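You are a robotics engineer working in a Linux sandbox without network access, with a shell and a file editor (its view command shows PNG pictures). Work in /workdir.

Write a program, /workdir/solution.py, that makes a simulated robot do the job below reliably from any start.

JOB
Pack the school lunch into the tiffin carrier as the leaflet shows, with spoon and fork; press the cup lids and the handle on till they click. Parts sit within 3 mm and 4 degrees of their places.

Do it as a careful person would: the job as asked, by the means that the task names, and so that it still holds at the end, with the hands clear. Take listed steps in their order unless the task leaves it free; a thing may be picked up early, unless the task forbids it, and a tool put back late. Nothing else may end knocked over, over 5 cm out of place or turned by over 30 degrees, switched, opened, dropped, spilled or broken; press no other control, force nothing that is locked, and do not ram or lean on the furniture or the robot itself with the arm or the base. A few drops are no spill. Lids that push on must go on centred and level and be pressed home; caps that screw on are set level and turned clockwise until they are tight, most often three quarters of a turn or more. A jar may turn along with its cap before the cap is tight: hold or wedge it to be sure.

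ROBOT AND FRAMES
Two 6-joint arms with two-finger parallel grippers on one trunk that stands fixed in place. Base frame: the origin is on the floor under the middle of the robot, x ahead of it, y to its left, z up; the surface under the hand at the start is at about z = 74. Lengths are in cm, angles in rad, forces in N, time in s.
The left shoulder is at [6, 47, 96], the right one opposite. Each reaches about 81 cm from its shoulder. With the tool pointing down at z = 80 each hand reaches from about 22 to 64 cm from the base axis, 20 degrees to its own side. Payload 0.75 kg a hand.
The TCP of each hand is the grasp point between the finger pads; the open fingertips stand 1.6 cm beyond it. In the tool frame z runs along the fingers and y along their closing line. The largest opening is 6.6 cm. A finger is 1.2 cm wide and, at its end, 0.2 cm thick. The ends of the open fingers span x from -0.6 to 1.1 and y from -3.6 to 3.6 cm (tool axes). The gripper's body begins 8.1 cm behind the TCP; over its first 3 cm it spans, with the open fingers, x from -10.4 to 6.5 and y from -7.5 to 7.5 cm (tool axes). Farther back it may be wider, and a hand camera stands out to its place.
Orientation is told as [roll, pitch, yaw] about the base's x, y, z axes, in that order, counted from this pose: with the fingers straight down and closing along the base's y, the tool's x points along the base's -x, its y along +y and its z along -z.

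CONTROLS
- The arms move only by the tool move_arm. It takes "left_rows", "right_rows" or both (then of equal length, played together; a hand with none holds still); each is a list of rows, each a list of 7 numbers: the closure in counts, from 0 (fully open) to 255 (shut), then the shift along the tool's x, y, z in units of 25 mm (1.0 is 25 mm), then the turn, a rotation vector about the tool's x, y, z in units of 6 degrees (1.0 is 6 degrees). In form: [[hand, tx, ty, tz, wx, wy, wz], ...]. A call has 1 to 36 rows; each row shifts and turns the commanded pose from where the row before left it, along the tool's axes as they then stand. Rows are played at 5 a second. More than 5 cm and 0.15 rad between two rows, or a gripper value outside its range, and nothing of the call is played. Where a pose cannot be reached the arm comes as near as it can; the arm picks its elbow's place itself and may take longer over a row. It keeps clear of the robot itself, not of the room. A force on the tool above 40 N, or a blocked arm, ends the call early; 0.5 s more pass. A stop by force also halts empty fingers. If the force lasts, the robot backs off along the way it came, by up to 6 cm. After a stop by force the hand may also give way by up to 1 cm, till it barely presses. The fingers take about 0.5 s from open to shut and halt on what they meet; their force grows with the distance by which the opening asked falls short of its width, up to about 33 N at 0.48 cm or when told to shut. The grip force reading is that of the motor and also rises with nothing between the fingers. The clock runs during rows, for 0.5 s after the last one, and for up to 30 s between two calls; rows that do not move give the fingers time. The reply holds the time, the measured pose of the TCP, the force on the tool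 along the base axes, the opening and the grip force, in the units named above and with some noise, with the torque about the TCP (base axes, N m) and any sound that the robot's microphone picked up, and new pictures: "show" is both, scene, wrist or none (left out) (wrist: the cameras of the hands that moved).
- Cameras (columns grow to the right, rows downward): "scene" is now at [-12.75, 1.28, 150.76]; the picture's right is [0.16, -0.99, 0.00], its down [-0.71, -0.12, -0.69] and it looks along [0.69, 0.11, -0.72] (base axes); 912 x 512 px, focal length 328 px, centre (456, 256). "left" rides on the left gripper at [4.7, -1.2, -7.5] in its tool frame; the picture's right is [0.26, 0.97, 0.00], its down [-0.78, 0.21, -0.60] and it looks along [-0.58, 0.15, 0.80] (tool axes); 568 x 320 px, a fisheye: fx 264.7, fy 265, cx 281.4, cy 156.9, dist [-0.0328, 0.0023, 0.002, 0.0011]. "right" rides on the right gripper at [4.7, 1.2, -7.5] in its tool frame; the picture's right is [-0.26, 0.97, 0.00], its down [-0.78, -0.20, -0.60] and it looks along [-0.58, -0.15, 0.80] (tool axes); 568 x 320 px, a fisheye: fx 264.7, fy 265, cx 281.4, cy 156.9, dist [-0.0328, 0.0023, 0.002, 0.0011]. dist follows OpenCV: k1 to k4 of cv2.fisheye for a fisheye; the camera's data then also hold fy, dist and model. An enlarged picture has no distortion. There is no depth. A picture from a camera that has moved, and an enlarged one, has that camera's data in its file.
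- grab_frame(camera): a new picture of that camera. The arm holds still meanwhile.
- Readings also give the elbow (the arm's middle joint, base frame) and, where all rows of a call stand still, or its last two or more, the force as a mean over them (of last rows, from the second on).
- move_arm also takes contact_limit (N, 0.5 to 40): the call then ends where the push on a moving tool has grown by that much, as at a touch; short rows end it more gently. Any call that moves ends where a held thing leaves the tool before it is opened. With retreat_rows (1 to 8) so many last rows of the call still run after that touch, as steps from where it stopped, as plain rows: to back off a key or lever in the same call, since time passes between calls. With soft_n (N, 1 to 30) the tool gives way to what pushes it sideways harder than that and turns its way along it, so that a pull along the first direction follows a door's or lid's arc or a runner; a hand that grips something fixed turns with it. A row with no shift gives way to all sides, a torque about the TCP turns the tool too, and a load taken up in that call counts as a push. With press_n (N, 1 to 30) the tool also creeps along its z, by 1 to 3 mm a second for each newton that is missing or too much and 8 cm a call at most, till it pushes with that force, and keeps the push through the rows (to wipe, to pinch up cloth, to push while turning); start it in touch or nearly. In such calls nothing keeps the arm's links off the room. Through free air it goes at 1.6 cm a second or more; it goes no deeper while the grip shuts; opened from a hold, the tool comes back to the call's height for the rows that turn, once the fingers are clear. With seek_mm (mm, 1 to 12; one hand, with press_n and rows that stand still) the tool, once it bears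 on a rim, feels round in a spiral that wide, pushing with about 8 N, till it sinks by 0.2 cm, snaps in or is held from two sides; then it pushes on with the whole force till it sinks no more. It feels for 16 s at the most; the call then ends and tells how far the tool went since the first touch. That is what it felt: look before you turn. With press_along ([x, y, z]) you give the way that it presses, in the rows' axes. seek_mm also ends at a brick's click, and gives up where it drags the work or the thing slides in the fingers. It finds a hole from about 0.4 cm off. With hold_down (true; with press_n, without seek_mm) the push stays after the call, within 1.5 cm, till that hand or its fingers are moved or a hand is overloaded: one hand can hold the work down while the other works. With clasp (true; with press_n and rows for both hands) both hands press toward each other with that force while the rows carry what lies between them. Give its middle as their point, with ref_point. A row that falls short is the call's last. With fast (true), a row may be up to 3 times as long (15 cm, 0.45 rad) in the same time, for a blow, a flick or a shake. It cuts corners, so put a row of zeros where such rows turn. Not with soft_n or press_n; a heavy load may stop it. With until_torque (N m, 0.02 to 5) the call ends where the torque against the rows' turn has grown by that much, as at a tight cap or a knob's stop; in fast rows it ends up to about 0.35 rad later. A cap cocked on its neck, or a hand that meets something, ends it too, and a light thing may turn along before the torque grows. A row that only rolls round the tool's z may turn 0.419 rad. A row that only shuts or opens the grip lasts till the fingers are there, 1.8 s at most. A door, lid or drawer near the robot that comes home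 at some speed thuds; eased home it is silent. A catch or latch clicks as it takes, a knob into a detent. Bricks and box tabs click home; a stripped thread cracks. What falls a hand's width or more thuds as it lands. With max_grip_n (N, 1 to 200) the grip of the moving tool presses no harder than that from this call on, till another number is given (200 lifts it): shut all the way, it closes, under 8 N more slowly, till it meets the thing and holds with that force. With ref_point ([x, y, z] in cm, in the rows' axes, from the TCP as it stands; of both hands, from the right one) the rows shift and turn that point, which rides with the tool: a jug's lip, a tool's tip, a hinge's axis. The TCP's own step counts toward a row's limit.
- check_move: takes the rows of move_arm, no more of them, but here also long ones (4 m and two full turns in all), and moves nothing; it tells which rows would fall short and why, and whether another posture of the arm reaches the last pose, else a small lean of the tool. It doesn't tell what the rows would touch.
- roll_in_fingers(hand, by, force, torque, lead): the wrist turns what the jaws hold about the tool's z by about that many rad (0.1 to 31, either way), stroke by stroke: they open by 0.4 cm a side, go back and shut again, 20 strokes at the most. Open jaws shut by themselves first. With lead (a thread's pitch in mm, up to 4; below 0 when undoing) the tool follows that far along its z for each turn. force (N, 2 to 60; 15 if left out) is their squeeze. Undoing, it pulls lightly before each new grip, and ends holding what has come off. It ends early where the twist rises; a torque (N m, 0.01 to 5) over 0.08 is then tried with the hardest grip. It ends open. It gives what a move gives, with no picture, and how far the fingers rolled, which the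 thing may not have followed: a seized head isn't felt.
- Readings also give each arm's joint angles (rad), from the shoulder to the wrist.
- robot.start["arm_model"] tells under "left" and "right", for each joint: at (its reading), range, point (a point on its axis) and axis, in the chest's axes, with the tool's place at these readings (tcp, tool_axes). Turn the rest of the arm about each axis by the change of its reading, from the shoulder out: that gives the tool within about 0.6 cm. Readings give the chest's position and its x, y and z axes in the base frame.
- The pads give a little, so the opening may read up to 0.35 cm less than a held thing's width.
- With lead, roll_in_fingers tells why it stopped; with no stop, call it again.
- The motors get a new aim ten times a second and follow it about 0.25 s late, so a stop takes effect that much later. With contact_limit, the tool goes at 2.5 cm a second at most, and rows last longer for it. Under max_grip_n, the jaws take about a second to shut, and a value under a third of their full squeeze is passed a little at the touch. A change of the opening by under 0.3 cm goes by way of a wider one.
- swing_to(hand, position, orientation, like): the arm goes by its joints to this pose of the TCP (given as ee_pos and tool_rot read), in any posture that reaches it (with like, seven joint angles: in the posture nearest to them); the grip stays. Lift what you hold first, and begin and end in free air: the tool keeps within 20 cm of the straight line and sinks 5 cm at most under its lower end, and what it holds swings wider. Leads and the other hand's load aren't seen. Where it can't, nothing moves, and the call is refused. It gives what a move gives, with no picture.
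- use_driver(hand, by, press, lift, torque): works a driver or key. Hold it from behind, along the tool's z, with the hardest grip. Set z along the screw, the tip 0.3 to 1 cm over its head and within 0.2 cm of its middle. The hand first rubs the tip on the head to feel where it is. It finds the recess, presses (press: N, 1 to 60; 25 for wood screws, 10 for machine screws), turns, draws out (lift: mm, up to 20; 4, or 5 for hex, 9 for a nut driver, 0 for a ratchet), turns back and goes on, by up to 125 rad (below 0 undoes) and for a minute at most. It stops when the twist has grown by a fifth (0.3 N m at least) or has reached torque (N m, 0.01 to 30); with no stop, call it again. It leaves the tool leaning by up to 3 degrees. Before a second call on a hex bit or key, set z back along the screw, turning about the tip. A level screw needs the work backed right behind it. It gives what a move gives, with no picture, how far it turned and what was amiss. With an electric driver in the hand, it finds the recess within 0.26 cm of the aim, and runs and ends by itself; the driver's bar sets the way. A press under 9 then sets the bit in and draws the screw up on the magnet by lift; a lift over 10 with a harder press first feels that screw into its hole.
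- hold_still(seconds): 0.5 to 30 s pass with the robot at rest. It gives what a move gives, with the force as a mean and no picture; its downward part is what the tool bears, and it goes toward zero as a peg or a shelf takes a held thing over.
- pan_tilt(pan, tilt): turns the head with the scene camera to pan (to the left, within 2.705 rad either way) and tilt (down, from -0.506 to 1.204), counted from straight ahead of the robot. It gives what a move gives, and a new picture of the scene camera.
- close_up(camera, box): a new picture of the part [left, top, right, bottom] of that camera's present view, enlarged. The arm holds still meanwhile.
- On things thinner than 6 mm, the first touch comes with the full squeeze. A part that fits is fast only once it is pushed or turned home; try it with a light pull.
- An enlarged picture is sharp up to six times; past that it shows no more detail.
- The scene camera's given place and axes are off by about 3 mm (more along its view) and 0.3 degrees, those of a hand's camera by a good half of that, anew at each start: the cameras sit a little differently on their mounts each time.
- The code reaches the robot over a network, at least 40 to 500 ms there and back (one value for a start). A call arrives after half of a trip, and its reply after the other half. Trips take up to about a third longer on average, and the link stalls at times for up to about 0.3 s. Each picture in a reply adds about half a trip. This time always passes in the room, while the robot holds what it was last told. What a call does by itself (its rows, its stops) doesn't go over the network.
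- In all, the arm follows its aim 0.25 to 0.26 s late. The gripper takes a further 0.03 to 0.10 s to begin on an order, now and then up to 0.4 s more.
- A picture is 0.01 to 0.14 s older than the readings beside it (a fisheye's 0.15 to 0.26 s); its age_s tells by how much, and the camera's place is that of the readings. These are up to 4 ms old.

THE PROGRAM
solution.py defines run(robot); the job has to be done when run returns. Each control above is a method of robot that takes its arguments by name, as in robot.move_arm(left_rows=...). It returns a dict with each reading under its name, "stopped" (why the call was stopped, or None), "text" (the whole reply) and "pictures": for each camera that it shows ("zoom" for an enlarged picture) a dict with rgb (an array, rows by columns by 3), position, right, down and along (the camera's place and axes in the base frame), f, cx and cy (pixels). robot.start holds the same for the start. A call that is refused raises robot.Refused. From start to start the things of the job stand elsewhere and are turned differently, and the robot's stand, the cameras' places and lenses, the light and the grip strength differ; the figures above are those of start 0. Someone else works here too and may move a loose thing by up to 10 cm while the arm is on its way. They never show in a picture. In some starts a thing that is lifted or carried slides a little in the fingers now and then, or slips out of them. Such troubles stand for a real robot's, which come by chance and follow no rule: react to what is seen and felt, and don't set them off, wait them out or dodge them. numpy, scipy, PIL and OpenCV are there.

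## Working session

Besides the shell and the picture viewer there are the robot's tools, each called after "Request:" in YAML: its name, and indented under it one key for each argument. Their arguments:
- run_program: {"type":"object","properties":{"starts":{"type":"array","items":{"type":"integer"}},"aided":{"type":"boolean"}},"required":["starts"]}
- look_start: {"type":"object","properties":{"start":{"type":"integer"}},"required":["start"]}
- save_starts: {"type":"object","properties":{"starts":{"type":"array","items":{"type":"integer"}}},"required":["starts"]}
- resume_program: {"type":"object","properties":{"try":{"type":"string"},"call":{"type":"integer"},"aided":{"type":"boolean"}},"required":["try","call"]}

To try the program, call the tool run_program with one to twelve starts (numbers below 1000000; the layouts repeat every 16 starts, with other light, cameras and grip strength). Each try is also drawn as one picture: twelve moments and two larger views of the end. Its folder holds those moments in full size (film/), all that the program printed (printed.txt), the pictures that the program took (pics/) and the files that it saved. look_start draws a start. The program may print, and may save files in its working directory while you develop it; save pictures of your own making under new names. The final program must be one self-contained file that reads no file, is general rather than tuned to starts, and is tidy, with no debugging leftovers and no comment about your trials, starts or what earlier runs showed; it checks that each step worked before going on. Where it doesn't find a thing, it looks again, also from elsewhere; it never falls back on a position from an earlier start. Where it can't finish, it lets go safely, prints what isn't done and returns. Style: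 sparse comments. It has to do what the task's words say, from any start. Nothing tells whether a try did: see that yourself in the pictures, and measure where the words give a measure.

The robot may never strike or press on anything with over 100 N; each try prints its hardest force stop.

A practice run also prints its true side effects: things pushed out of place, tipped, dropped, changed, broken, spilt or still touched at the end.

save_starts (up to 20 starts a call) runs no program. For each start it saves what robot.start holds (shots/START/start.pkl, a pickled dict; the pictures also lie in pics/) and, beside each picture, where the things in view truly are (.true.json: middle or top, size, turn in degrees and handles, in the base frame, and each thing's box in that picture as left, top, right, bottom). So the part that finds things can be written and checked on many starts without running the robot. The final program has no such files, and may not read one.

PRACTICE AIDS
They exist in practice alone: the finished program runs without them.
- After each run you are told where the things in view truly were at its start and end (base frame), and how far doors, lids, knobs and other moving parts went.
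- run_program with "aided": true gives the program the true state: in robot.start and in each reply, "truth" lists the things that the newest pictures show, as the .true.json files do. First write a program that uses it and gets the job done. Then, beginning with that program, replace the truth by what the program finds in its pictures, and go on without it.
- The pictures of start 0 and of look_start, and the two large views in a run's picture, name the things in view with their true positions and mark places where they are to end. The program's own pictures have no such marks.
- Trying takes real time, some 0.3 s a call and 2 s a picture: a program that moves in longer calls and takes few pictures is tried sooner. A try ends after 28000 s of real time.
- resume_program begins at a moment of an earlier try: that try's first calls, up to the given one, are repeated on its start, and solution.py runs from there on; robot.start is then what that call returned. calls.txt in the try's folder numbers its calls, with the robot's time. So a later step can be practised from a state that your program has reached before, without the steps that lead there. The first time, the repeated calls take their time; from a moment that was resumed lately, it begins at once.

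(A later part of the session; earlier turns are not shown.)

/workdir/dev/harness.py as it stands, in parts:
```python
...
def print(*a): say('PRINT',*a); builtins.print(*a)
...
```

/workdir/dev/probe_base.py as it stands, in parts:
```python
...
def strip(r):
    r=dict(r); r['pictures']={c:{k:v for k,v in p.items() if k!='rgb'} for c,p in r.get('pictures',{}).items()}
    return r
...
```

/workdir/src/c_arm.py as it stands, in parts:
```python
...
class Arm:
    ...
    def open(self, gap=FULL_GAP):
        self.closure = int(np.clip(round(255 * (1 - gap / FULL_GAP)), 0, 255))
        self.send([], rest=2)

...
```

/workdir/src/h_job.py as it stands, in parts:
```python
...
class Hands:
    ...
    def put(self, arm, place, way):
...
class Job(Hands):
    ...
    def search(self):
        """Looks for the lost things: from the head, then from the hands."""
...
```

```bash
cd /workdir; for s in 4 1 3 11 7 2; do echo "== $s"; awk '/TAKE left divided/{p=1} p' runs/022_start$s/log.txt | grep -E "TAKE.*fritter|PUT fritter|PLACED fritter|PRINT|FIND fritter|TRUTH|error fritter" | python3 -c "
import sys,re
for l in sys.stdin:
    if 'TRUTH' in l:
        if 'lid [' in l and 'z[15.4' in l: break
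        l=l[:12]+'   T '+' '.join(x.replace('fritter ','').split(' yaw')[0] for x in l.split(' | ') if x.startswith('fritter') )+' tin'+''.join(x.split('tin')[1] for x in l.split(' | ') if x.startswith('divided')).strip()+'\n'
    print(l[:200].rstrip())
"; done
```

```text
== 4
 325  599.8    T  tin[0.  0.1] z[10.4 16. ] yaw -180 tilt 0
 325  599.8 TAKE left fritter [28.99 35.22 74.16] lean 15 w 3.3/5.1
 340  650.1 PUT fritter [55.16 20.06 85.19] way 4.01 () 0.4
 355  670.8   error fritter [0.05 0.11 0.03] aside 0.12 h 0.03 lean 0.0 yaw 0.0
 355  670.8 PLACED fritter True try 1
 355  670.8    T [2.2 2.3] z[11.2 14.1] tin[0.  0.1] z[10.4 16. ] yaw -180 tilt 0
 355  670.8 TAKE left fritter [34.64 53.18 74.37] lean 15 w 3.3/5.1
 367  716.4 PUT fritter [55.19 24.42 85.19] way 5.24 () 0.4
 386  742.8   error fritter [-0.06  0.11  0.03] aside 0.13 h 0.03 lean 0.0 yaw 0.0
 386  742.8   error fritter [0.05 0.12 0.03] aside 0.13 h 0.03 lean 0.0 yaw 0.0
 386  742.8 PLACED fritter True try 1
 386  742.8    T [-2.2  2.3] z[11.2 14.1] [2.2 2.3] z[11.2 14.1] tin[0.  0.1] z[10.4 16. ] yaw -180 tilt 0
 386  742.8 TAKE left fritter [40.8  57.16 74.22] lean 15 w 3.3/5.1
 399  783.3 PUT fritter [50.79 20.08 85.19] way 3.14 () 0.4
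 415  805.9   error fritter [-0.02  0.33 -0.  ] aside 0.33 h -0.00 lean 0.0 yaw 0.0
 415  805.9   error fritter [0.05 0.12 0.01] aside 0.13 h 0.01 lean 0.0 yaw 0.0
 415  805.9   error fritter [-0.06  0.13  0.02] aside 0.15 h 0.02 lean 0.0 yaw 0.0
 419  811.1   error fritter [-0.01  0.32  0.01] aside 0.32 h 0.01 lean 0.0 yaw 0.0
 419  811.1   error fritter [0.08 0.05 0.07] aside 0.09 h 0.07 lean 0.0 yaw 0.0
 419  811.1   error fritter [-0.02  0.12  0.05] aside 0.12 h 0.05 lean 0.0 yaw 0.0
 419  811.1 PLACED fritter False try 1
 419  811.1    T [-2.2  2.3] z[11.2 14.1] [ 2.1 -1.8] z[11.2 14.1] [2.2 2.3] z[11.2 14.1] tin[0.  0.1] z[10.4 16. ] yaw -180 tilt 0
 419  811.1 PRINT The fritter may be a little off, and the fingers can't get at it.
 419  811.1    T [-2.2  2.3] z[11.2 14.1] [ 2.1 -1.8] z[11.2 14.1] [2.2 2.3] z[11.2 14.1] tin[0.  0.1] z[10.4 16. ] yaw -180 tilt 0
 419  811.1 TAKE left fritter [43.62 28.63 74.16] lean 15 w 3.3/5.1
 432  848.2 PUT fritter [50.83 24.41 85.19] way 5.24 () 0.4
 449  874.1   error fritter [-0.05 -0.03  0.03] aside 0.05 h 0.03 lean 0.0 yaw 0.0
 449  874.1   error fritter [0.06 0.09 0.04] aside 0.11 h 0.04 lean 0.0 yaw 0.0
 449  874.1   error fritter [-0.04  0.1  -0.01] aside 0.11 h -0.01 lean 0.0 yaw 0.0
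 449  874.1   error fritter [-0.05  0.27 -0.  ] aside 0.28 h -0.00 lean 0.0 yaw 0.0
 453  879.1   error fritter [-0.03 -0.    0.03] aside 0.03 h 0.03 lean 0.0 yaw 0.0
 453  879.1   error fritter [0.06 0.1  0.03] aside 0.11 h 0.03 lean 0.0 yaw 0.0
 453  879.1   error fritter [-0.02  0.11  0.03] aside 0.12 h 0.03 lean 0.0 yaw 0.0
 453  879.1   error fritter [-0.03  0.32 -0.01] aside 0.32 h -0.01 lean 0.0 yaw 0.0
 453  879.1 PLACED fritter True try 1
 453  879.1    T [-2.2  2.3] z[11.2 14.1] [-2.2 -2.1] z[11.2 14.1] [ 2.1 -1.8] z[11.2 14.1] [2.2 2.3] z[11.2 14.1] tin[0.  0.1] z[10.4 16. ] yaw -180 tilt 0
 453  879.1 PRINT The fritter may be a little off, and the fingers can't get at it.
 453  879.1    T [-2.2  2.3] z[11.2 14.1] [-2.2 -2.1] z[11.2 14.1] [ 2.1 -1.8] z[11.2 14.1] [2.2 2.3] z[11.2 14.1] tin[0.  0.1] z[10.4 16. ] yaw -180 tilt 0
 478  932.5    T [-2.2  2.3] z[11.2 14.1] [-2.2 -2.1] z[11.2 14.1] [ 2.1 -1.8] z[11.2 14.1] [2.2 2.3] z[11.2 14.1] tin[0.  0.1] z[10.4 16. ] yaw -180 tilt 0
== 1
 288  501.6    T  tin[ 0.  -0.1] z[10.4 16. ] yaw -180 tilt 0
 288  501.6 TAKE left fritter [29.2  46.71 74.06] lean 8 w 3.3/5.1
 302  547.2 PUT fritter [55.48 20.37 85.19] way 3.67 () 0.4
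 318  570.6   error fritter [-0.19 -0.17  0.01] aside 0.26 h 0.01 lean 0.0 yaw 0.0
 322  575.2   error fritter [-0.18 -0.2   0.04] aside 0.27 h 0.04 lean 0.0 yaw 0.0
 322  575.2 PLACED fritter False try 1
 322  575.2    T [2.  1.9] z[11.2 14.1] tin[ 0.  -0.1] z[10.4 16. ] yaw -180 tilt 0
 322  575.2 TAKE left fritter [55.01 20.52 85.23] lean 22 w 3.1/5.0
 334  599.4 PRINT Trying again: the fritter is not between the fingers.
 337  605.1    T [2.2 3.3] z[11.2 14.1] tin[0.2 0.1] z[10.4 16. ] yaw 178 tilt 0
 337  605.1 PRINT The fritter may be a little off, and the fingers can't get at it.
 337  605.1    T [2.2 3.3] z[11.2 14.1] tin[0.2 0.1] z[10.4 16. ] yaw 178 tilt 0
 337  605.1 TAKE left fritter [45.66 59.23 74.12] lean 15 w 3.3/5.1
 351  645.2 PUT fritter [55.34 24.7  85.19] way 0.35 () 0.4
 364  663.0   error fritter [-0.06  0.03  0.01] aside 0.07 h 0.01 lean 0.0 yaw 0.0
 364  663.0   error fritter [-0.3  -0.26  0.  ] aside 0.40 h 0.00 lean 0.0 yaw 0.0
 368  667.8   error fritter [-0.09 -0.03  0.03] aside 0.09 h 0.03 lean 0.0 yaw 0.0
 368  667.8   error fritter [-0.31 -0.26  0.  ] aside 0.40 h 0.00 lean 0.0 yaw 0.0
 368  667.8 PLACED fritter True try 1
 368  667.8    T [2.  3.2] z[11.2 14.1] [-2.2  2.2] z[11.2 14.1] tin[0.1 0. ] z[10.4 16. ] yaw 179 tilt 0
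 368  667.8 PRINT The fritter may be a little off, and the fingers can't get at it.
 368  667.8    T [2.  3.2] z[11.2 14.1] [-2.2  2.2] z[11.2 14.1] tin[0.1 0. ] z[10.4 16. ] yaw 179 tilt 0
 368  667.8 TAKE left fritter [35.64 60.08 74.16] lean 22 w 3.3/5.1
 382  710.9 PUT fritter [50.96 20.28 85.19] way 3.49 () 0.7
 395  729.7   error fritter [0.   0.12 0.01] aside 0.12 h 0.01 lean 0.0 yaw 0.0
 395  729.7   error fritter [-0.3  -0.28  0.  ] aside 0.41 h 0.00 lean 0.0 yaw 0.0
 395  729.7   error fritter [-0.02 -0.    0.02] aside 0.02 h 0.02 lean 0.0 yaw 0.0
 399  734.6   error fritter [0.03 0.08 0.02] aside 0.08 h 0.02 lean 0.0 yaw 0.0
 399  734.6   error fritter [-0.17  1.02  0.09] aside 1.04 h 0.09 lean 0.0 yaw 0.0
 399  734.6   error fritter [-0.01 -0.    0.05] aside 0.01 h 0.05 lean 0.0 yaw 0.0
 399  734.6 PLACED fritter True try 1
 399  734.6    T [ 2.2 -2.1] z[11.2 14.1] [2.  3.2] z[11.2 14.1] [-2.1  2.2] z[11.2 14.1] tin[0.1 0. ] z[10.4 16. ] yaw 179 tilt 0
 399  734.6 TAKE left fritter [56.28 20.32 85.28] lean 8 w 3.3/5.1
 409  760.2 PRINT Trying again: the fritter is not between the fingers.
 412  766.4    T [ 2.2 -2.5] z[11.2 14.1] [2.1 2.8] z[11.2 14.1] [-2.2  1.9] z[11.2 14.1] tin[ 0.1 -0.3] z[10.4 16. ] yaw 178 tilt 0
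 412  766.4 TAKE left fritter [56.41 20.33 85.24] lean 15 w 3.3/5.1
 430  808.1 PRINT Trying again: the fritter is not in the fingers.
 432  811.6    T [ 2.1 -2.5] z[11.2 14.1] [2.2 1.9] z[11.2 14.1] [-2.1  2. ] z[11.2 14.1] tin[ 0.1 -0.2] z[10.4 16. ] yaw 177 tilt 0
 433  811.6 FIND fritter True [56.7  18.23 91.21] -> [55.02 20.27 85.18]
 433  811.6 PRINT The fritter may be a little off, and the fingers can't get at it.
 433  811.6    T [ 2.1 -2.5] z[11.2 14.1] [2.2 1.9] z[11.2 14.1] [-2.1  2. ] z[11.2 14.1] tin[ 0.1 -0.2] z[10.4 16. ] yaw 177 tilt 0
 433  811.6 TAKE left fritter [42.63 23.79 74.14] lean 15 w 3.3/5.1
 447  849.6 PUT fritter [50.94 24.61 85.19] way 3.32 () 0.4
 464  875.6   error fritter [-0.08  0.07  0.04] aside 0.11 h 0.04 lean 0.0 yaw 0.0
 464  875.6   error fritter [-0.05 -0.17  0.  ] aside 0.18 h 0.00 lean 0.0 yaw 0.0
 464  875.6   error fritter [-0.06 -0.14 -0.02] aside 0.15 h -0.02 lean 0.0 yaw 0.0
 464  875.6   error fritter [-0.11 -0.25  0.05] aside 0.28 h 0.05 lean 0.0 yaw 0.0
 468  880.9   error fritter [-0.04  0.04  0.06] aside 0.06 h 0.06 lean 0.0 yaw 0.0
 468  880.9   error fritter [-0.09 -0.07  0.02] aside 0.11 h 0.02 lean 0.0 yaw 0.0
 468  880.9   error fritter [-0.09 -0.18  0.01] aside 0.20 h 0.01 lean 0.0 yaw 0.0
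 468  880.9   error fritter [-0.12 -0.21  0.  ] aside 0.24 h 0.00 lean 0.0 yaw 0.0
 468  880.9 PLACED fritter True try 1
 468  880.9    T [ 2.1 -2.5] z[11.2 14.1] [2.2 1.9] z[11.2 14.1] [-2.1  2. ] z[11.2 14.1] [-2.2 -2.1] z[11.2 14.1] tin[ 0.1 -0.2] z[10.4 16. ] yaw 177 tilt 0
 482  907.9 PRINT Trying again: the right arm was stopped: stopped in row 7 (right hand): the held thing left the tool; the commanded pose is now the measured one.
 484  913.5    T [ 2.1 -2.5] z[11.2 14.1] [2.2 1.9] z[11.2 14.1] [-2.1  2. ] z[11.2 14.1] [-2.2 -2.1] z[11.2 14.1] tin[ 0.1 -0.2] z[10.4 16. ] yaw 177 tilt 0
 511  955.8    T [ 2.1 -2.5] z[11.2 14.1] [2.2 1.9] z[11.2 14.1] [-2.1  2. ] z[11.2 14.1] [-2.2 -2.1] z[11.2 14.1] tin[ 0.1 -0.2] z[10.4 16. ] yaw 177 tilt 0
== 3
 328  592.4    T  tin[0.1 0. ] z[10.4 16. ] yaw -180 tilt 0
 328  592.4 TAKE left fritter [37.93 48.57 74.14] lean 8 w 3.3/5.1
 338  638.6 PRINT Trying again: the left arm was stopped: stopped in row 6 (left hand): the held thing left the tool; the commanded pose is now the measured one.
 341  642.3    T  tin[0.1 0. ] z[10.4 16. ] yaw -180 tilt 0
 342  642.3 FIND fritter True [38.13 48.56 79.74] -> [35.68 50.36 74.12]
 342  642.3 TAKE left fritter [32.59 38.13 74.21] lean 8 w 3.3/5.1
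 355  683.3 PUT fritter [54.93 19.97 85.2 ] way 3.84 () 0.4
 371  705.6   error fritter [0.25 0.21 0.03] aside 0.32 h 0.03 lean 0.0 yaw 0.0
 375  710.6   error fritter [0.22 0.19 0.05] aside 0.29 h 0.05 lean 0.0 yaw 0.0
 375  710.6 PLACED fritter False try 2
 375  710.6    T [2.4 2.4] z[11.2 14.1] tin[0.1 0.1] z[10.4 16. ] yaw -180 tilt 0
 375  710.6 TAKE left fritter [55.27 19.85 85.26] lean 22 w 3.1/3.7
 389  736.8 PRINT Trying again: the fritter is not in the fingers.
 391  740.3    T [2.5 2.3] z[11.2 14.1] tin[0.1 0.1] z[10.4 16. ] yaw -180 tilt 0
 392  740.3 FIND fritter False [54.93 19.85 85.88] -> [54.93 19.85 85.88]
 394  748.9 FIND fritter True [54.93 19.85 85.88] -> [55.09 19.83 85.32]
 394  748.9 TAKE left fritter [55.09 19.83 85.32] lean 22 w 3.1/5.0
 406  776.1 PUT fritter [55.1  20.05 85.2 ] way -2.46 () 0.4
 409  778.0 PRINT Trying again: the fritter is not in the fingers.
 411  782.4    T [2.9 2.7] z[11.2 14.1] tin[0.2 0.2] z[10.4 16. ] yaw -172 tilt 0
 412  782.4 FIND fritter True [55.53 19.52 85.8 ] -> [55.56 19.44 85.25]
 412  782.4 PRINT The fritter may be a little off, and the fingers can't get at it.
 412  782.4    T [2.9 2.7] z[11.2 14.1] tin[0.2 0.2] z[10.4 16. ] yaw -172 tilt 0
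 412  782.4 TAKE left fritter [28.57 44.45 74.16] lean 15 w 3.3/5.1
 424  828.6 PUT fritter [54.97 24.5  85.2 ] way 5.76 () 0.4
 439  849.0   error fritter [-0.15  0.05  0.05] aside 0.15 h 0.05 lean 0.0 yaw 0.0
 439  849.0   error fritter [0.8  0.27 0.01] aside 0.84 h 0.01 lean 0.0 yaw 0.0
 443  854.0   error fritter [-0.13 -0.    0.05] aside 0.13 h 0.05 lean 0.0 yaw 0.0
 443  854.0   error fritter [0.76 0.19 0.05] aside 0.79 h 0.05 lean 0.0 yaw 0.0
 443  854.0 PLACED fritter True try 1
 443  854.0    T [-2.3  2.2] z[11.2 14.1] [2.9 2.7] z[11.2 14.1] tin[0.2 0.2] z[10.4 16. ] yaw -172 tilt 0
 443  854.0 PRINT The fritter may be a little off, and the fingers can't get at it.
 443  854.0    T [-2.3  2.2] z[11.2 14.1] [2.9 2.7] z[11.2 14.1] tin[0.2 0.2] z[10.4 16. ] yaw -172 tilt 0
 443  854.0 TAKE left fritter [35.48 50.15 74.23] lean 15 w 3.3/5.1
 455  893.3 PUT fritter [50.94 19.83 85.2 ] way 2.27 () 0.7
 469  915.7   error fritter [-0.11  0.04  0.09] aside 0.12 h 0.09 lean 0.0 yaw 0.0
 469  915.7   error fritter [0.79 0.23 0.  ] aside 0.83 h 0.00 lean 0.0 yaw 0.0
 469  915.7   error fritter [-0.12  0.05  0.01] aside 0.13 h 0.01 lean 0.0 yaw 0.0
 473  921.1   error fritter [-0.13  0.03 -0.  ] aside 0.13 h -0.00 lean 0.0 yaw 0.0
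 473  921.1   error fritter [0.79 0.15 0.07] aside 0.81 h 0.07 lean 0.0 yaw 0.0
 473  921.1   error fritter [-0.08  0.07  0.03] aside 0.10 h 0.03 lean 0.0 yaw 0.0
 473  921.1 PLACED fritter True try 1
 473  921.1    T [ 2.4 -2. ] z[10.3 15.2] [-2.3  2.2] z[11.2 14.1] [2.9 2.7] z[11.2 14.1] tin[0.2 0.2] z[10.4 16. ] yaw -173 tilt 0
 473  921.1 TAKE left fritter [55.51 19.38 85.27] lean 15 w 3.3/5.1
 488  957.2 PRINT Trying again: the fritter is not in the fingers.
 490  960.5    T [1.8 2.3] z[11.4 14.6] [ 2.4 -2.2] z[10.7 15.4] [-2.4  1.9] z[11.2 14.4] tin[0.2 0.2] z[10.2 16.7] yaw -172 tilt 3
 491  960.5 FIND fritter True [55.2  20.22 91.75] -> [55.47 20.57 85.27]
 491  960.5 TAKE left fritter [55.47 20.57 85.27] lean 15 w 3.1/3.7
 507  993.1 PUT fritter [55.25 20.15 85.2 ] way -2.53 () 0.7
 517 1003.2   error fritter [0.38 0.18 0.1 ] aside 0.42 h 0.10 lean 0.0 yaw 0.0
 517 1003.2   error fritter [-0.21 -0.14  0.05] aside 0.25 h 0.05 lean 0.0 yaw 0.0
 517 1003.2   error fritter [-0.08  0.02 -0.  ] aside 0.08 h -0.00 lean 0.0 yaw 0.0
 521 1008.2   error fritter [0.37 0.17 0.  ] aside 0.40 h 0.00 lean 0.0 yaw 0.0
 521 1008.2   error fritter [-0.23 -0.18  0.04] aside 0.29 h 0.04 lean 0.0 yaw 0.0
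 521 1008.2   error fritter [-0.13 -0.11  0.18] aside 0.17 h 0.18 lean 0.0 yaw 0.0
 521 1008.2 PLACED fritter False try 8
 521 1008.2    T [2.4 2.6] z[11.5 14.6] [ 2.4 -2.2] z[10.7 15.4] [-2.4  1.8] z[11.2 14.4] tin[0.2 0.2] z[10.2 16.6] yaw -172 tilt 3
 521 1008.2 PRINT The fritter may be a little off, and the fingers can't get at it.
 521 1008.2    T [2.4 2.6] z[11.5 14.6] [ 2.4 -2.2] z[10.7 15.4] [-2.4  1.8] z[11.2 14.4] tin[0.2 0.2] z[10.2 16.6] yaw -172 tilt 3
 521 1008.2 PRINT The fritter may be a little off, and the fingers can't get at it.
 521 1008.2    T [2.4 2.6] z[11.5 14.6] [ 2.4 -2.2] z[10.7 15.4] [-2.4  1.8] z[11.2 14.4] tin[0.2 0.2] z[10.2 16.6] yaw -172 tilt 3
 521 1008.2 TAKE left fritter [32.57 60.01 73.97] lean 15 w 3.3/5.1
 535 1047.4 PUT fritter [50.64 24.24 85.2 ] way 1.75 () 0.4
 540 1059.6 PRINT Trying again: the left arm was stopped: stopped in row 6 (left hand): the held thing left the tool; the commanded pose is now the measured one.
 543 1063.9    T [2.4 2.6] z[11.5 14.6] [ 2.4 -2.2] z[10.7 15.4] [-2.4  1.8] z[11.2 14.4] [-2.4 -2.1] z[11.1 14.3] tin[0.2 0.2] z[10.2 16.6] yaw -172 tilt 3
 544 1063.9 FIND fritter True [50.5  24.32 87.01] -> [50.94 24.81 85.21]
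 544 1063.9 TAKE left fritter [50.94 24.81 85.21] lean 22 w 3.1/5.0
 552 1092.5 PRINT Trying again: the fritter is not between the fingers.
 555 1097.0    T [2.3 2.6] z[11.5 14.7] [ 2.4 -2.2] z[10.7 15.4] [-2.5  1.8] z[11.2 14.4] [-2.8 -2.2] z[11.  14.2] tin[0.1 0.1] z[10.2 16.7] yaw -172 tilt 4
 555 1097.0 PRINT The fritter may be a little off, and the fingers can't get at it.
 555 1097.0    T [2.3 2.6] z[11.5 14.7] [ 2.4 -2.2] z[10.7 15.4] [-2.5  1.8] z[11.2 14.4] [-2.8 -2.2] z[11.  14.2] tin[0.1 0.1] z[10.2 16.7] yaw -172 tilt 4
 584 1152.6    T [2.3 2.6] z[11.5 14.7] [ 2.4 -2.2] z[10.7 15.4] [-2.5  1.8] z[11.2 14.4] [-2.8 -2.2] z[11.  14.2] tin[0.1 0.1] z[10.2 16.7] yaw -172 tilt 4
== 11
 342  677.3    T  tin[-0.1  0.1] z[10.4 16. ] yaw -179 tilt 0
 342  677.3 TAKE left fritter [42.31 44.3  74.09] lean 15 w 3.3/5.1
 355  726.1 PUT fritter [60.13 20.74 85.18] way 4.01 () 0.4
 368  746.8   error fritter [0.03 0.06 0.04] aside 0.07 h 0.04 lean 0.0 yaw 0.0
 368  746.8 PLACED fritter True try 1
 368  746.8    T [2.16 2.24] z[11.2 14.1] tin[-0.1  0.1] z[10.4 16. ] yaw -179 tilt 0
 368  746.8 TAKE left fritter [52.45 37.63 74.02] lean 22 w 3.3/5.1
 379  798.0 PRINT Trying again: the left arm was stopped: stopped in row 4 (left hand): the held thing left the tool; the commanded pose is now the measured one.
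 382  802.8    T [2.16 2.24] z[11.2 14.1] tin[-0.1  0.1] z[10.4 16. ] yaw -179 tilt 0
 383  802.8 FIND fritter True [52.63 37.82 75.63] -> [52.13 37.58 74.13]
 383  802.8 TAKE left fritter [46.19 35.97 74.32] lean 22 w 3.3/5.1
 394  853.5 PRINT Trying again: the fritter is not between the fingers.
 397  858.5    T [2.16 2.24] z[11.2 14.1] tin[-0.1  0.1] z[10.4 16. ] yaw -179 tilt 0
 397  858.5 TAKE left fritter [51.89 37.35 74.34] lean 22 w 3.3/5.1
 407  897.2 PRINT Trying again: the left arm was stopped: stopped in row 4 (left hand): the held thing left the tool; the commanded pose is now the measured one.
 410  902.0    T [2.16 2.24] z[11.2 14.1] tin[-0.1  0.1] z[10.4 16. ] yaw -179 tilt 0
 411  902.0 FIND fritter True [52.43 37.69 75.78] -> [52.27 37.82 74.08]
 411  902.0 TAKE left fritter [46.3  36.04 74.24] lean 22 w 3.3/5.1
 422  949.4 PRINT Trying again: the left arm was stopped: stopped in row 4 (left hand): the held thing left the tool; the commanded pose is now the measured one.
 425  954.2    T [2.16 2.24] z[11.2 14.1] tin[-0.1  0.1] z[10.4 16. ] yaw -179 tilt 0
 426  954.2 FIND fritter True [46.51 35.93 75.79] -> [46.61 36.05 74.08]
 426  954.2 TAKE left fritter [46.61 36.05 74.08] lean 22 w 3.3/5.1
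 438  998.1 PRINT Trying again: the left arm was stopped: stopped in row 4 (left hand): the held thing left the tool; the commanded pose is now the measured one.
 441 1002.9    T [2.16 2.24] z[11.2 14.1] tin[-0.1  0.1] z[10.4 16. ] yaw -179 tilt 0
 442 1002.9 FIND fritter True [46.57 35.98 76.17] -> [46.3  36.1  74.11]
 442 1002.9 TAKE left fritter [46.3  36.1  74.11] lean 22 w 3.3/5.1
 454 1050.9 PRINT Trying again: the left arm was stopped: stopped in row 4 (left hand): the held thing left the tool; the commanded pose is now the measured one.
 457 1055.7    T [2.16 2.24] z[11.2 14.1] tin[-0.1  0.1] z[10.4 16. ] yaw -179 tilt 0
 458 1055.7 FIND fritter True [46.46 36.06 76.26] -> [46.13 36.   74.11]
 458 1055.7 TAKE left fritter [46.13 36.   74.11] lean 22 w 3.3/5.1
 471 1107.7 PUT fritter [60.62 25.03 85.18] way 0.87 () 1.8
 488 1131.1   error fritter [-0.12  0.32  0.03] aside 0.34 h 0.03 lean 0.0 yaw 0.0
 488 1131.1   error fritter [ 0.04 -0.02  0.09] aside 0.04 h 0.09 lean 0.0 yaw 0.0
 492 1136.2   error fritter [-0.15  0.37  0.  ] aside 0.40 h 0.00 lean 0.0 yaw 0.0
 492 1136.2   error fritter [0.04 0.02 0.07] aside 0.04 h 0.07 lean 0.0 yaw 0.0
 492 1136.2 PLACED fritter False try 7
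 492 1136.2    T [2.16 2.24] z[11.2 14.1] [-2.34  2.46] z[11.2 14.1] tin[-0.1  0.1] z[10.4 16. ] yaw -179 tilt 0
 492 1136.2 TAKE left fritter [60.7  25.29 85.19] lean 22 w 3.3/3.8
 502 1154.0 PRINT Trying again: the left arm was stopped: stopped in row 3 (left hand): the held thing left the tool; the commanded pose is now the measured one.
 505 1157.5    T [2.16 2.24] z[11.2 14.1] [-2.45  2.76] z[11.2 14.1] tin[-0.1  0.1] z[10.4 16. ] yaw -179 tilt 0
 506 1157.5 FIND fritter False [60.73 25.15 86.27] -> [60.73 25.15 86.27]
 508 1167.2 FIND fritter True [60.73 25.15 86.27] -> [60.8  25.31 85.22]
 508 1167.2 TAKE left fritter [60.8  25.31 85.22] lean 22 w 3.3/3.8
 522 1195.1 PUT fritter [60.27 25.11 85.18] way 0.87 () 0.7
 523 1198.0 PRINT Trying again: the left arm was stopped: stopped in row 5 (left hand): the held thing left the tool; the commanded pose is now the measured one.
 526 1201.6    T [2.16 2.24] z[11.2 14.1] [-2.43  1.96] z[11.2 14.1] tin[-0.1  0.1] z[10.4 16. ] yaw -179 tilt 0
 527 1201.6 FIND fritter False [60.03 25.28 86.2 ] -> [60.03 25.28 86.2 ]
 529 1212.7 FIND fritter True [60.03 25.28 86.2 ] -> [60.27 25.46 85.04]
 529 1212.7 PRINT The fritter may be a little off, and the fingers can't get at it.
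 529 1212.7    T [2.06 2.24] z[11.2 14.1] [-2.43  1.86] z[11.2 14.1] tin[-0.1  0.1] z[10.4 16. ] yaw -179 tilt 0
 529 1212.7 TAKE left fritter [52.3  37.84 74.03] lean 8 w 3.3/5.1
 541 1252.8 PUT fritter [55.8  20.82 85.18] way 2.97 () 0.4
 557 1276.1   error fritter [-0.09  0.01  0.05] aside 0.09 h 0.05 lean 0.0 yaw 0.0
 557 1276.1   error fritter [ 0.03 -0.06  0.06] aside 0.07 h 0.06 lean 0.0 yaw 0.0
 557 1276.1   error fritter [-0.28 -0.22  0.01] aside 0.36 h 0.01 lean 0.0 yaw 0.0
 557 1276.1 PLACED fritter True try 1
 557 1276.1    T [2.06 2.14] z[11.2 14.1] [-2.53  1.76] z[11.2 14.1] [ 2.04 -2.16] z[11.2 14.1] tin[-0.1 -0. ] z[10.4 16. ] yaw -179 tilt 0
 557 1276.1 TAKE left fritter [46.78 61.6  73.93] lean 22 w 3.3/5.1
 568 1326.1 PRINT Trying again: the left arm was stopped: stopped in row 4 (left hand): the held thing left the tool; the commanded pose is now the measured one.
 571 1330.9    T [2.06 2.14] z[11.2 14.1] [-2.53  1.76] z[11.2 14.1] [ 2.04 -2.16] z[11.2 14.1] tin[-0.1 -0. ] z[10.4 16. ] yaw -179 tilt 0
 572 1330.9 FIND fritter True [46.97 61.72 75.27] -> [46.7  61.76 74.13]
 572 1330.9 TAKE left fritter [46.7  61.76 74.13] lean 30 w 3.5/5.2
 584 1377.3 PUT fritter [56. 54. 74.] way 0.87 () 0
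 594 1394.0    T [2.06 2.14] z[11.2 14.1] [-2.53  1.76] z[11.2 14.1] [ 2.04 -2.16] z[11.2 14.1] tin[-0.1 -0. ] z[10.4 16. ] yaw -179 tilt 0
 594 1394.0 TAKE left fritter [56. 54. 74.] lean 8 w 3.3/5.1
 608 1435.2 PUT fritter [55.77 25.2  85.18] way 1.22 () 0.7
 624 1458.8   error fritter [-0.19 -0.28  0.04] aside 0.34 h 0.04 lean 0.0 yaw 0.0
 624 1458.8   error fritter [ 0.01 -0.03  0.06] aside 0.04 h 0.06 lean 0.0 yaw 0.0
 624 1458.8   error fritter [-0.27 -0.25 -0.  ] aside 0.37 h -0.00 lean 0.0 yaw 0.0
 624 1458.8   error fritter [-0.12 -0.01  0.04] aside 0.12 h 0.04 lean 0.0 yaw 0.0
 628 1465.0   error fritter [-0.16 -0.24  0.04] aside 0.29 h 0.04 lean 0.0 yaw 0.0
 628 1465.0   error fritter [ 0.02 -0.02  0.08] aside 0.03 h 0.08 lean 0.0 yaw 0.0
 628 1465.0   error fritter [-0.23 -0.33  0.07] aside 0.40 h 0.07 lean 0.0 yaw 0.0
 628 1465.0   error fritter [-0.09  0.04  0.04] aside 0.10 h 0.04 lean 0.0 yaw 0.0
 628 1465.0 PLACED fritter False try 3
 628 1465.0    T [2.06 2.14] z[11.2 14.1] [-2.53  1.76] z[11.2 14.1] [-2.36 -2.44] z[11.2 14.1] [ 2.04 -2.16] z[11.2 14.1] tin[-0.1 -0. ] z[10.4 16. ] yaw -179 tilt 0
 628 1465.0 PRINT The fritter may be a little off, and the fingers can't get at it.
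 628 1465.0    T [2.06 2.14] z[11.2 14.1] [-2.53  1.76] z[11.2 14.1] [-2.36 -2.44] z[11.2 14.1] [ 2.04 -2.16] z[11.2 14.1] tin[-0.1 -0. ] z[10.4 16. ] yaw -179 tilt 0
 661 1536.5    T [2.06 2.14] z[11.2 14.1] [-2.53  1.76] z[11.2 14.1] [-2.36 -2.44] z[11.2 14.1] [ 2.04 -2.16] z[11.2 14.1] tin[-0.1 -0. ] z[10.4 16. ] yaw -179 tilt 0
== 7
 329  621.4    T  tin[0.2 0.1] z[10.4 16. ] yaw 179 tilt 0
 329  621.4 TAKE left fritter [29.02 47.03 74.16] lean 8 w 3.3/5.1
 341  667.6 PUT fritter [57.02 20.47 85.18] way 3.67 () 0.4
 354  686.0   error fritter [0.   0.17 0.05] aside 0.17 h 0.05 lean 0.0 yaw 0.0
 354  686.0 PLACED fritter True try 1
 354  686.0    T [2.24 2.36] z[11.2 14.1] tin[0.2 0.1] z[10.4 16. ] yaw 179 tilt 0
 354  686.0 TAKE left fritter [35.14 20.21 74.2 ] lean 15 w 3.3/5.1
 367  733.6 PUT fritter [57.01 24.89 85.18] way 0.17 () 0.4
 383  755.3   error fritter [-0.15  0.01  0.03] aside 0.15 h 0.03 lean 0.0 yaw 0.0
 383  755.3   error fritter [-0.03  0.17  0.05] aside 0.18 h 0.05 lean 0.0 yaw 0.0
 383  755.3 PLACED fritter True try 1
 383  755.3    T [2.24 2.36] z[11.2 14.1] [-2.16  2.24] z[11.2 14.1] tin[0.2 0.1] z[10.4 16. ] yaw 179 tilt 0
 383  755.3 TAKE left fritter [41.54 45.39 74.21] lean 8 w 3.3/5.1
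 395  794.1 PUT fritter [52.64 20.46 85.18] way 2.62 () 0.4
 409  812.6   error fritter [-0.03 -0.15  0.04] aside 0.16 h 0.04 lean 0.0 yaw 0.0
 409  812.6   error fritter [-0.04  0.19  0.01] aside 0.20 h 0.01 lean 0.0 yaw 0.0
 409  812.6   error fritter [-0.13  0.01  0.  ] aside 0.13 h 0.00 lean 0.0 yaw 0.0
 409  812.6 PLACED fritter True try 1
 409  812.6    T [2.24 2.26] z[11.2 14.1] [-2.26  2.14] z[11.2 14.1] [ 2.16 -2.34] z[11.2 14.1] tin[ 0.1 -0. ] z[10.4 16. ] yaw -180 tilt 0
 409  812.6 TAKE left fritter [49.22 58.43 74.25] lean 15 w 3.3/5.1
 421  842.9 PUT fritter [52.55 24.84 85.18] way 1.57 () 0.4
 437  863.5   error fritter [-0.04 -0.02  0.04] aside 0.04 h 0.04 lean 0.0 yaw 0.0
 437  863.5   error fritter [-0.03  0.16 -0.  ] aside 0.16 h -0.00 lean 0.0 yaw 0.0
 437  863.5   error fritter [-0.11 -0.07 -0.01] aside 0.13 h -0.01 lean 0.0 yaw 0.0
 437  863.5   error fritter [-0.1  -0.14  0.  ] aside 0.17 h 0.00 lean 0.0 yaw 0.0
 437  863.5 PLACED fritter True try 1
 437  863.5    T [2.24 2.26] z[11.2 14.1] [-2.26  2.14] z[11.2 14.1] [-2.14 -2.16] z[11.2 14.1] [ 2.16 -2.34] z[11.2 14.1] tin[ 0.1 -0. ] z[10.4 16. ] yaw 179 tilt 0
 460  910.9    T [2.24 2.26] z[11.2 14.1] [-2.26  2.14] z[11.2 14.1] [-2.14 -2.16] z[11.2 14.1] [ 2.16 -2.34] z[11.2 14.1] tin[ 0.1 -0. ] z[10.4 16. ] yaw 179 tilt 0
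== 2
 355  648.7    T  tin[0.  0.2] z[10.4 16. ] yaw 178 tilt 0
 355  648.7 TAKE left fritter [28.82 43.2  74.23] lean 15 w 3.3/5.1
 370  694.7 PUT fritter [55.22 21.29 85.18] way 3.84 () 0.7
 385  715.6   error fritter [0.09 0.19 0.04] aside 0.21 h 0.04 lean 0.0 yaw 0.0
 389  720.9   error fritter [0.11 0.18 0.05] aside 0.21 h 0.05 lean 0.0 yaw 0.0
 389  720.9 PLACED fritter False try 1
 389  720.9    T [2.3 2.4] z[11.2 14.1] tin[0.  0.2] z[10.4 16. ] yaw 178 tilt 0
 389  720.9 TAKE left fritter [55.44 21.23 85.22] lean 22 w 3.1/3.7
 400  744.5 PUT fritter [55.24 21.32 85.18] way -2.45 () 0.2
 411  758.5   error fritter [0.29 0.05 0.07] aside 0.29 h 0.07 lean 0.0 yaw 0.0
 415  763.9   error fritter [0.29 0.01 0.08] aside 0.29 h 0.08 lean 0.0 yaw 0.0
 415  763.9 PLACED fritter False try 2
 415  763.9    T [2.5 2.3] z[11.2 14.1] tin[0.  0.2] z[10.4 16. ] yaw 178 tilt 0
 415  763.9 TAKE left fritter [55.27 21.04 85.26] lean 15 w 3.1/3.7
 429  783.7 PUT fritter [55.22 21.31 85.18] way -2.45 () 0.4
 439  796.8   error fritter [0.7  0.26 0.04] aside 0.75 h 0.04 lean 0.0 yaw 0.0
 443  802.6   error fritter [0.72 0.24 0.05] aside 0.76 h 0.05 lean 0.0 yaw 0.0
 443  802.6 PLACED fritter False try 3
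 443  802.6    T [2.9 2.5] z[11.2 14.1] tin[0.1 0.1] z[10.4 16. ] yaw 179 tilt 0
 443  802.6 TAKE left fritter [55.48 20.59 85.23] lean 22 w 3.1/3.7
 458  831.1 PUT fritter [55.17 21.28 85.18] way -2.45 () 0.4
 470  843.0   error fritter [-0.06 -0.04  0.04] aside 0.07 h 0.04 lean 0.0 yaw 0.0
 470  843.0 PLACED fritter True try 4
 470  843.0    T [2.2 2.2] z[11.2 14.1] tin[0.1 0.1] z[10.4 16. ] yaw 179 tilt 0
 470  843.0 TAKE left fritter [32.96 19.12 74.17] lean 8 w 3.3/5.1
 484  888.6 PUT fritter [55.24 25.67 85.18] way 2.79 () 1.0
 502  912.9   error fritter [-0.14  0.07  0.07] aside 0.16 h 0.07 lean 0.0 yaw 0.0
 502  912.9   error fritter [-0.06 -0.04  0.06] aside 0.07 h 0.06 lean 0.0 yaw 0.0
 502  912.9 PLACED fritter True try 1
 502  912.9    T [2.2 2.2] z[11.2 14.1] [-2.2  2.4] z[11.2 14.1] tin[0.1 0.3] z[10.4 16. ] yaw 178 tilt 0
 502  912.9 TAKE left fritter [30.97 26.65 73.84] lean 15 w 3.3/5.1
 514  952.3 PUT fritter [50.86 21.3  85.18] way 2.97 () 0.4
 528  971.9   error fritter [-0.14 -0.05  0.04] aside 0.15 h 0.04 lean 0.0 yaw 0.0
 528  971.9   error fritter [-0.06 -0.07  0.04] aside 0.10 h 0.04 lean 0.0 yaw 0.0
 528  971.9   error fritter [-0.1   0.1   0.03] aside 0.14 h 0.03 lean 0.0 yaw 0.0
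 528  971.9 PLACED fritter True try 1
 528  971.9    T [ 2.  -2.1] z[11.2 14.1] [2.2 2.2] z[11.2 14.1] [-2.2  2.4] z[11.2 14.1] tin[0.1 0.3] z[10.4 16. ] yaw 178 tilt 0
 528  971.9 TAKE left fritter [32.31 61.08 74.06] lean 15 w 3.3/5.1
 541  999.2 PUT fritter [50.92 25.69 85.18] way 1.57 () 0.4
 562 1029.1   error fritter [-0.06  0.14  0.06] aside 0.15 h 0.06 lean 0.0 yaw 0.0
 562 1029.1   error fritter [-0.09 -0.01  0.07] aside 0.09 h 0.07 lean 0.0 yaw 0.0
 562 1029.1   error fritter [-0.13  0.04 -0.  ] aside 0.14 h -0.00 lean 0.0 yaw 0.0
 562 1029.1   error fritter [-0.34  0.05 -0.  ] aside 0.34 h -0.00 lean 0.0 yaw 0.0
 566 1034.4   error fritter [-0.07  0.16  0.03] aside 0.17 h 0.03 lean 0.0 yaw 0.0
 566 1034.4   error fritter [-0.1   0.    0.05] aside 0.10 h 0.05 lean 0.0 yaw 0.0
 566 1034.4   error fritter [-0.14  0.1   0.07] aside 0.17 h 0.07 lean 0.0 yaw 0.0
 566 1034.4   error fritter [-0.3   0.08  0.01] aside 0.31 h 0.01 lean 0.0 yaw 0.0
 566 1034.4 PLACED fritter True try 1
 566 1034.4    T [ 1.8 -2.1] z[11.2 14.1] [2.2 2.2] z[11.2 14.1] [-2.3 -1.8] z[11.2 14.1] [-2.2  2.5] z[11.2 14.1] tin[0.  0.2] z[10.4 16. ] yaw 175 tilt 0
 566 1034.4 TAKE left fritter [51.01 21.75 85.19] lean 22 w 3.1/3.7
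 581 1060.9 PUT fritter [50.88 21.44 85.18] way 2.99 () 0
 590 1069.7   error fritter [-0.1   0.    0.03] aside 0.10 h 0.03 lean 0.0 yaw 0.0
 590 1069.7   error fritter [-0.07 -0.01  0.07] aside 0.07 h 0.07 lean 0.0 yaw 0.0
 590 1069.7   error fritter [-0.08  0.08  0.04] aside 0.12 h 0.04 lean 0.0 yaw 0.0
 590 1069.7   error fritter [0.01 0.11 0.06] aside 0.11 h 0.06 lean 0.0 yaw 0.0
 590 1069.7 PLACED fritter True try 2
 590 1069.7    T [ 2.  -2.2] z[11.2 14.1] [2.2 2.2] z[11.2 14.1] [-2.2 -1.9] z[11.2 14.1] [-2.1  2.4] z[11.2 14.1] tin[0.1 0.2] z[10.4 16. ] yaw 176 tilt 0
 617 1118.1    T [ 2.  -2.2] z[11.2 14.1] [2.2 2.2] z[11.2 14.1] [-2.2 -1.9] z[11.2 14.1] [-2.1  2.4] z[11.2 14.1] tin[0.1 0.2] z[10.4 16. ] yaw 176 tilt 0
```

```bash
cd /workdir; cat > dev/t54.py <<'EOF'
import sys,re,glob
for run in sorted(glob.glob('/workdir/runs/02[12]_*')):
    L=open(run+'/log.txt').read().splitlines(); i=0
    idx=[i for i,l in enumerate(L) if 'TAKE' in l]+[len(L)]
    for a,b in zip(idx,idx[1:]):
        if 'fritter' not in L[a]: continue
        B=L[a:b]; g=lambda k:[l for l in B if k in l]
        m=re.search(r'\[(.*)\] lean (\d+) w (\S+)',L[a]); z=float(m[1].split()[2])
        shut=g('shut'); off=g('grip off'); put=g('PUT'); err=g('error fritter'); pr=[l for l in g('PRINT') if 'again' in l]
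        last=[l for l in B[:B.index(g('lower')[0])] if 'settle' in l][-1] if g('lower') else ''
        print(run[-7:].replace('start',''),L[a][:4],'z%.0f l%s w%s'%(z,m[2],m[3][:3]),'gap',shut and shut[0].split()[3],off and off[0].split('off')[1].split('|')[0],'d'+put[0].split()[-1] if put else '',last[12:].replace('settle','').split('|')[0].strip(),err and err[0].split('fritter')[1].split('h ')[0],'FAIL' if pr else '')
EOF
python3 dev/t54.py | sed 's/\[\]//g'
```

```text
_0  355 z74 l8 w3.3 gap 3.13  [-0.12 -0.05 -0.15  d0.4 True 1 [0.03 0.03 0.02  [0.39 0.21 0.04] aside 0.44  
_0  387 z85 l22 w3.1 gap 2.79  [-0.22 -0.15 0.06  d0.2 True 3 [-0.04 0.01 0.02  [-0.06  0.14  0.07] aside 0.15  
_0  411 z74 l15 w3.3 gap 3.28  [0.05 -0.06 -0.27  d0.4 False 3 [0.01 -0.05 -0.16  [-0.16  0.03  0.03] aside 0.16  
_0  438 z74 l15 w3.3 gap 2.98  [-0.01 0.00 0.18  d0.7 True 1 [-0.03 -0.02 -0.03  [-0.07  0.05  0.02] aside 0.09  
_0  467 z74 l30 w3.5 gap 3.38  [0.07 -0.09 -0.10  d0 True 1 [0.08 0.04 0.10  
_0  491 z74 l8 w3.3 gap 2.96  [0.04 -0.06 0.06  d0.7 True 1 [0.07 0.03 -0.05  [-0.04 -0.06  0.03] aside 0.08  
_1  288 z74 l8 w3.3 gap 2.98  [0.05 -0.00 0.15  d0.4 True 1 [0.05 0.01 -0.11  [-0.19 -0.17  0.01] aside 0.26  
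_1  322 z85 l22 w3.1 gap 2.51     FAIL
_1  337 z74 l15 w3.3 gap 3.29  [-0.01 0.00 -0.21  d0.4 True 0 [-0.00 0.04 -0.11  [-0.06  0.03  0.01] aside 0.07  
_1  368 z74 l22 w3.3 gap 3.42  [-0.05 -0.02 -0.35  d0.7 True 1 [-0.03 0.02 0.05  [0.   0.12 0.01] aside 0.12  
_1  399 z85 l8 w3.3 gap 3.87     FAIL
_1  412 z85 l15 w3.3 gap 3.79     FAIL
_1  433 z74 l15 w3.3 gap 3.17  [0.01 0.03 -0.07  d0.4 False 3 [-0.08 0.01 -0.10  [-0.08  0.07  0.04] aside 0.11  
11  342 z74 l15 w3.3 gap 3.12  [-0.01 -0.01 0.00  d0.4 True 2 [0.05 0.03 -0.02  [0.03 0.06 0.04] aside 0.07  
11  368 z74 l22 w3.3 gap 3.03     FAIL
11  383 z74 l22 w3.3 gap 2.7     FAIL
11  397 z74 l22 w3.3 gap 3.09     FAIL
11  411 z74 l22 w3.3 gap 3.19     FAIL
11  426 z74 l22 w3.3 gap 3.02     FAIL
11  442 z74 l22 w3.3 gap 3.12     FAIL
11  458 z74 l22 w3.3 gap 3.38  [0.32 -0.05 -0.68  d1.8 False 3 [-0.11 0.09 0.01  [-0.12  0.32  0.03] aside 0.34  
11  492 z85 l22 w3.3 gap 3.26     FAIL
11  508 z85 l22 w3.3 gap 2.94  [-0.06 -0.00 0.17  d0.7   FAIL
11  529 z74 l8 w3.3 gap 3.26  [-0.09 0.01 -0.25  d0.4 True 3 [-0.04 -0.04 0.01  [-0.09  0.01  0.05] aside 0.09  
11  557 z74 l22 w3.3 gap 3.23     FAIL
11  572 z74 l30 w3.5 gap 3.38  [-0.11 -0.03 -0.10  d0 True 1 [0.03 0.00 0.03  
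11  594 z74 l8 w3.3 gap 3.01  [0.05 0.03 0.14  d0.7 False 3 [0.26 -0.14 0.29  [-0.19 -0.28  0.04] aside 0.34  
_2   27 z74 l15 w3.3 gap 2.87  [-0.26 -0.02 0.23  d0 True 2 [-0.01 -0.08 0.02  
_2  355 z74 l15 w3.3 gap 2.89  [0.12 -0.03 0.24  d0.7 True 3 [0.04 -0.05 -0.00  [0.09 0.19 0.04] aside 0.21  
_2  389 z85 l22 w3.1 gap 3.05  [0.21 -0.21 0.02  d0.2 False 3 [0.02 0.09 0.07  [0.29 0.05 0.07] aside 0.29  
_2  415 z85 l15 w3.1 gap 2.98  [-0.47 -0.09 0.05  d0.4 True 2 [0.07 -0.01 -0.02  [0.7  0.26 0.04] aside 0.75  
_2  443 z85 l22 w3.1 gap 2.9  [-0.22 0.01 0.03  d0.4 True 3 [-0.01 -0.04 -0.02  [-0.06 -0.04  0.04] aside 0.07  
_2  470 z74 l8 w3.3 gap 3.27  [-0.19 -0.02 -0.36  d1.0 False 3 [0.00 -0.03 0.16  [-0.14  0.07  0.07] aside 0.16  
_2  502 z74 l15 w3.3 gap 3.07  [-0.11 -0.03 -0.03  d0.4 True 1 [0.06 -0.05 -0.01  [-0.14 -0.05  0.04] aside 0.15  
_2  528 z74 l15 w3.3 gap 3.29  [0.02 -0.00 -0.20  d0.4 False 3 [-0.11 -0.03 0.00  [-0.06  0.14  0.06] aside 0.15  
_2  566 z85 l22 w3.1 gap 2.7  [0.16 -0.06 0.23  d0 True 0 [-0.03 -0.06 -0.10  [-0.1   0.    0.03] aside 0.10  
_3  328 z74 l8 w3.3 gap 3.08     FAIL
_3  342 z74 l8 w3.3 gap 3.01  [-0.07 0.00 0.04  d0.4 True 1 [0.03 -0.06 0.07  [0.25 0.21 0.03] aside 0.32  
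_3  375 z85 l22 w3.1 gap 2.9     FAIL
_3  394 z85 l22 w3.1 gap 3.27  [0.22 -0.06 0.05  d0.4   FAIL
_3  412 z74 l15 w3.3 gap 3.2  [-0.06 0.01 -0.14  d0.4 True 0 [0.00 -0.01 0.05  [-0.15  0.05  0.05] aside 0.15  
_3  443 z74 l15 w3.3 gap 3.35  [-0.17 0.08 -0.37  d0.7 True 2 [-0.02 -0.04 0.06  [-0.11  0.04  0.09] aside 0.12  
_3  473 z85 l15 w3.3 gap 3.64     FAIL
_3  491 z85 l15 w3.1 gap 2.81  [0.11 0.00 -0.10  d0.7 True 2 [0.02 0.01 0.03  [0.38 0.18 0.1 ] aside 0.42  
_3  521 z74 l15 w3.3 gap 3.21  [0.06 0.02 -0.05  d0.4   FAIL
_3  544 z85 l22 w3.1 gap 2.09     FAIL
_4  325 z74 l15 w3.3 gap 3.03  [-0.01 -0.03 0.03  d0.4 True 3 [-0.00 0.03 0.00  [0.05 0.11 0.03] aside 0.12  
_4  355 z74 l15 w3.3 gap 3.25  [-0.06 0.01 -0.16  d0.4 False 3 [-0.10 0.02 0.03  [-0.06  0.11  0.03] aside 0.13  
_4  386 z74 l15 w3.3 gap 3.17  [-0.07 -0.01 -0.01  d0.4 False 3 [0.05 -0.02 0.18  [-0.02  0.33 -0.  ] aside 0.33  
_4  419 z74 l15 w3.3 gap 3.14  [-0.13 -0.01 -0.06  d0.4 True 2 [0.03 -0.04 0.10  [-0.05 -0.03  0.03] aside 0.05  
_7  329 z74 l8 w3.3 gap 3.13  [-0.07 -0.05 -0.14  d0.4 True 0 [0.04 -0.06 0.04  [0.   0.17 0.05] aside 0.17  
_7  354 z74 l15 w3.3 gap 3.26  [-0.08 -0.06 -0.21  d0.4 True 0 [-0.02 0.00 0.03  [-0.15  0.01  0.03] aside 0.15  
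_7  383 z74 l8 w3.3 gap 3.24  [-0.04 -0.05 -0.27  d0.4 True 0 [0.07 -0.00 0.05  [-0.03 -0.15  0.04] aside 0.16  
_7  409 z74 l15 w3.3 gap 3.36  [-0.10 -0.03 -0.36  d0.4 True 1 [0.02 -0.02 0.09  [-0.04 -0.02  0.04] aside 0.04  
```

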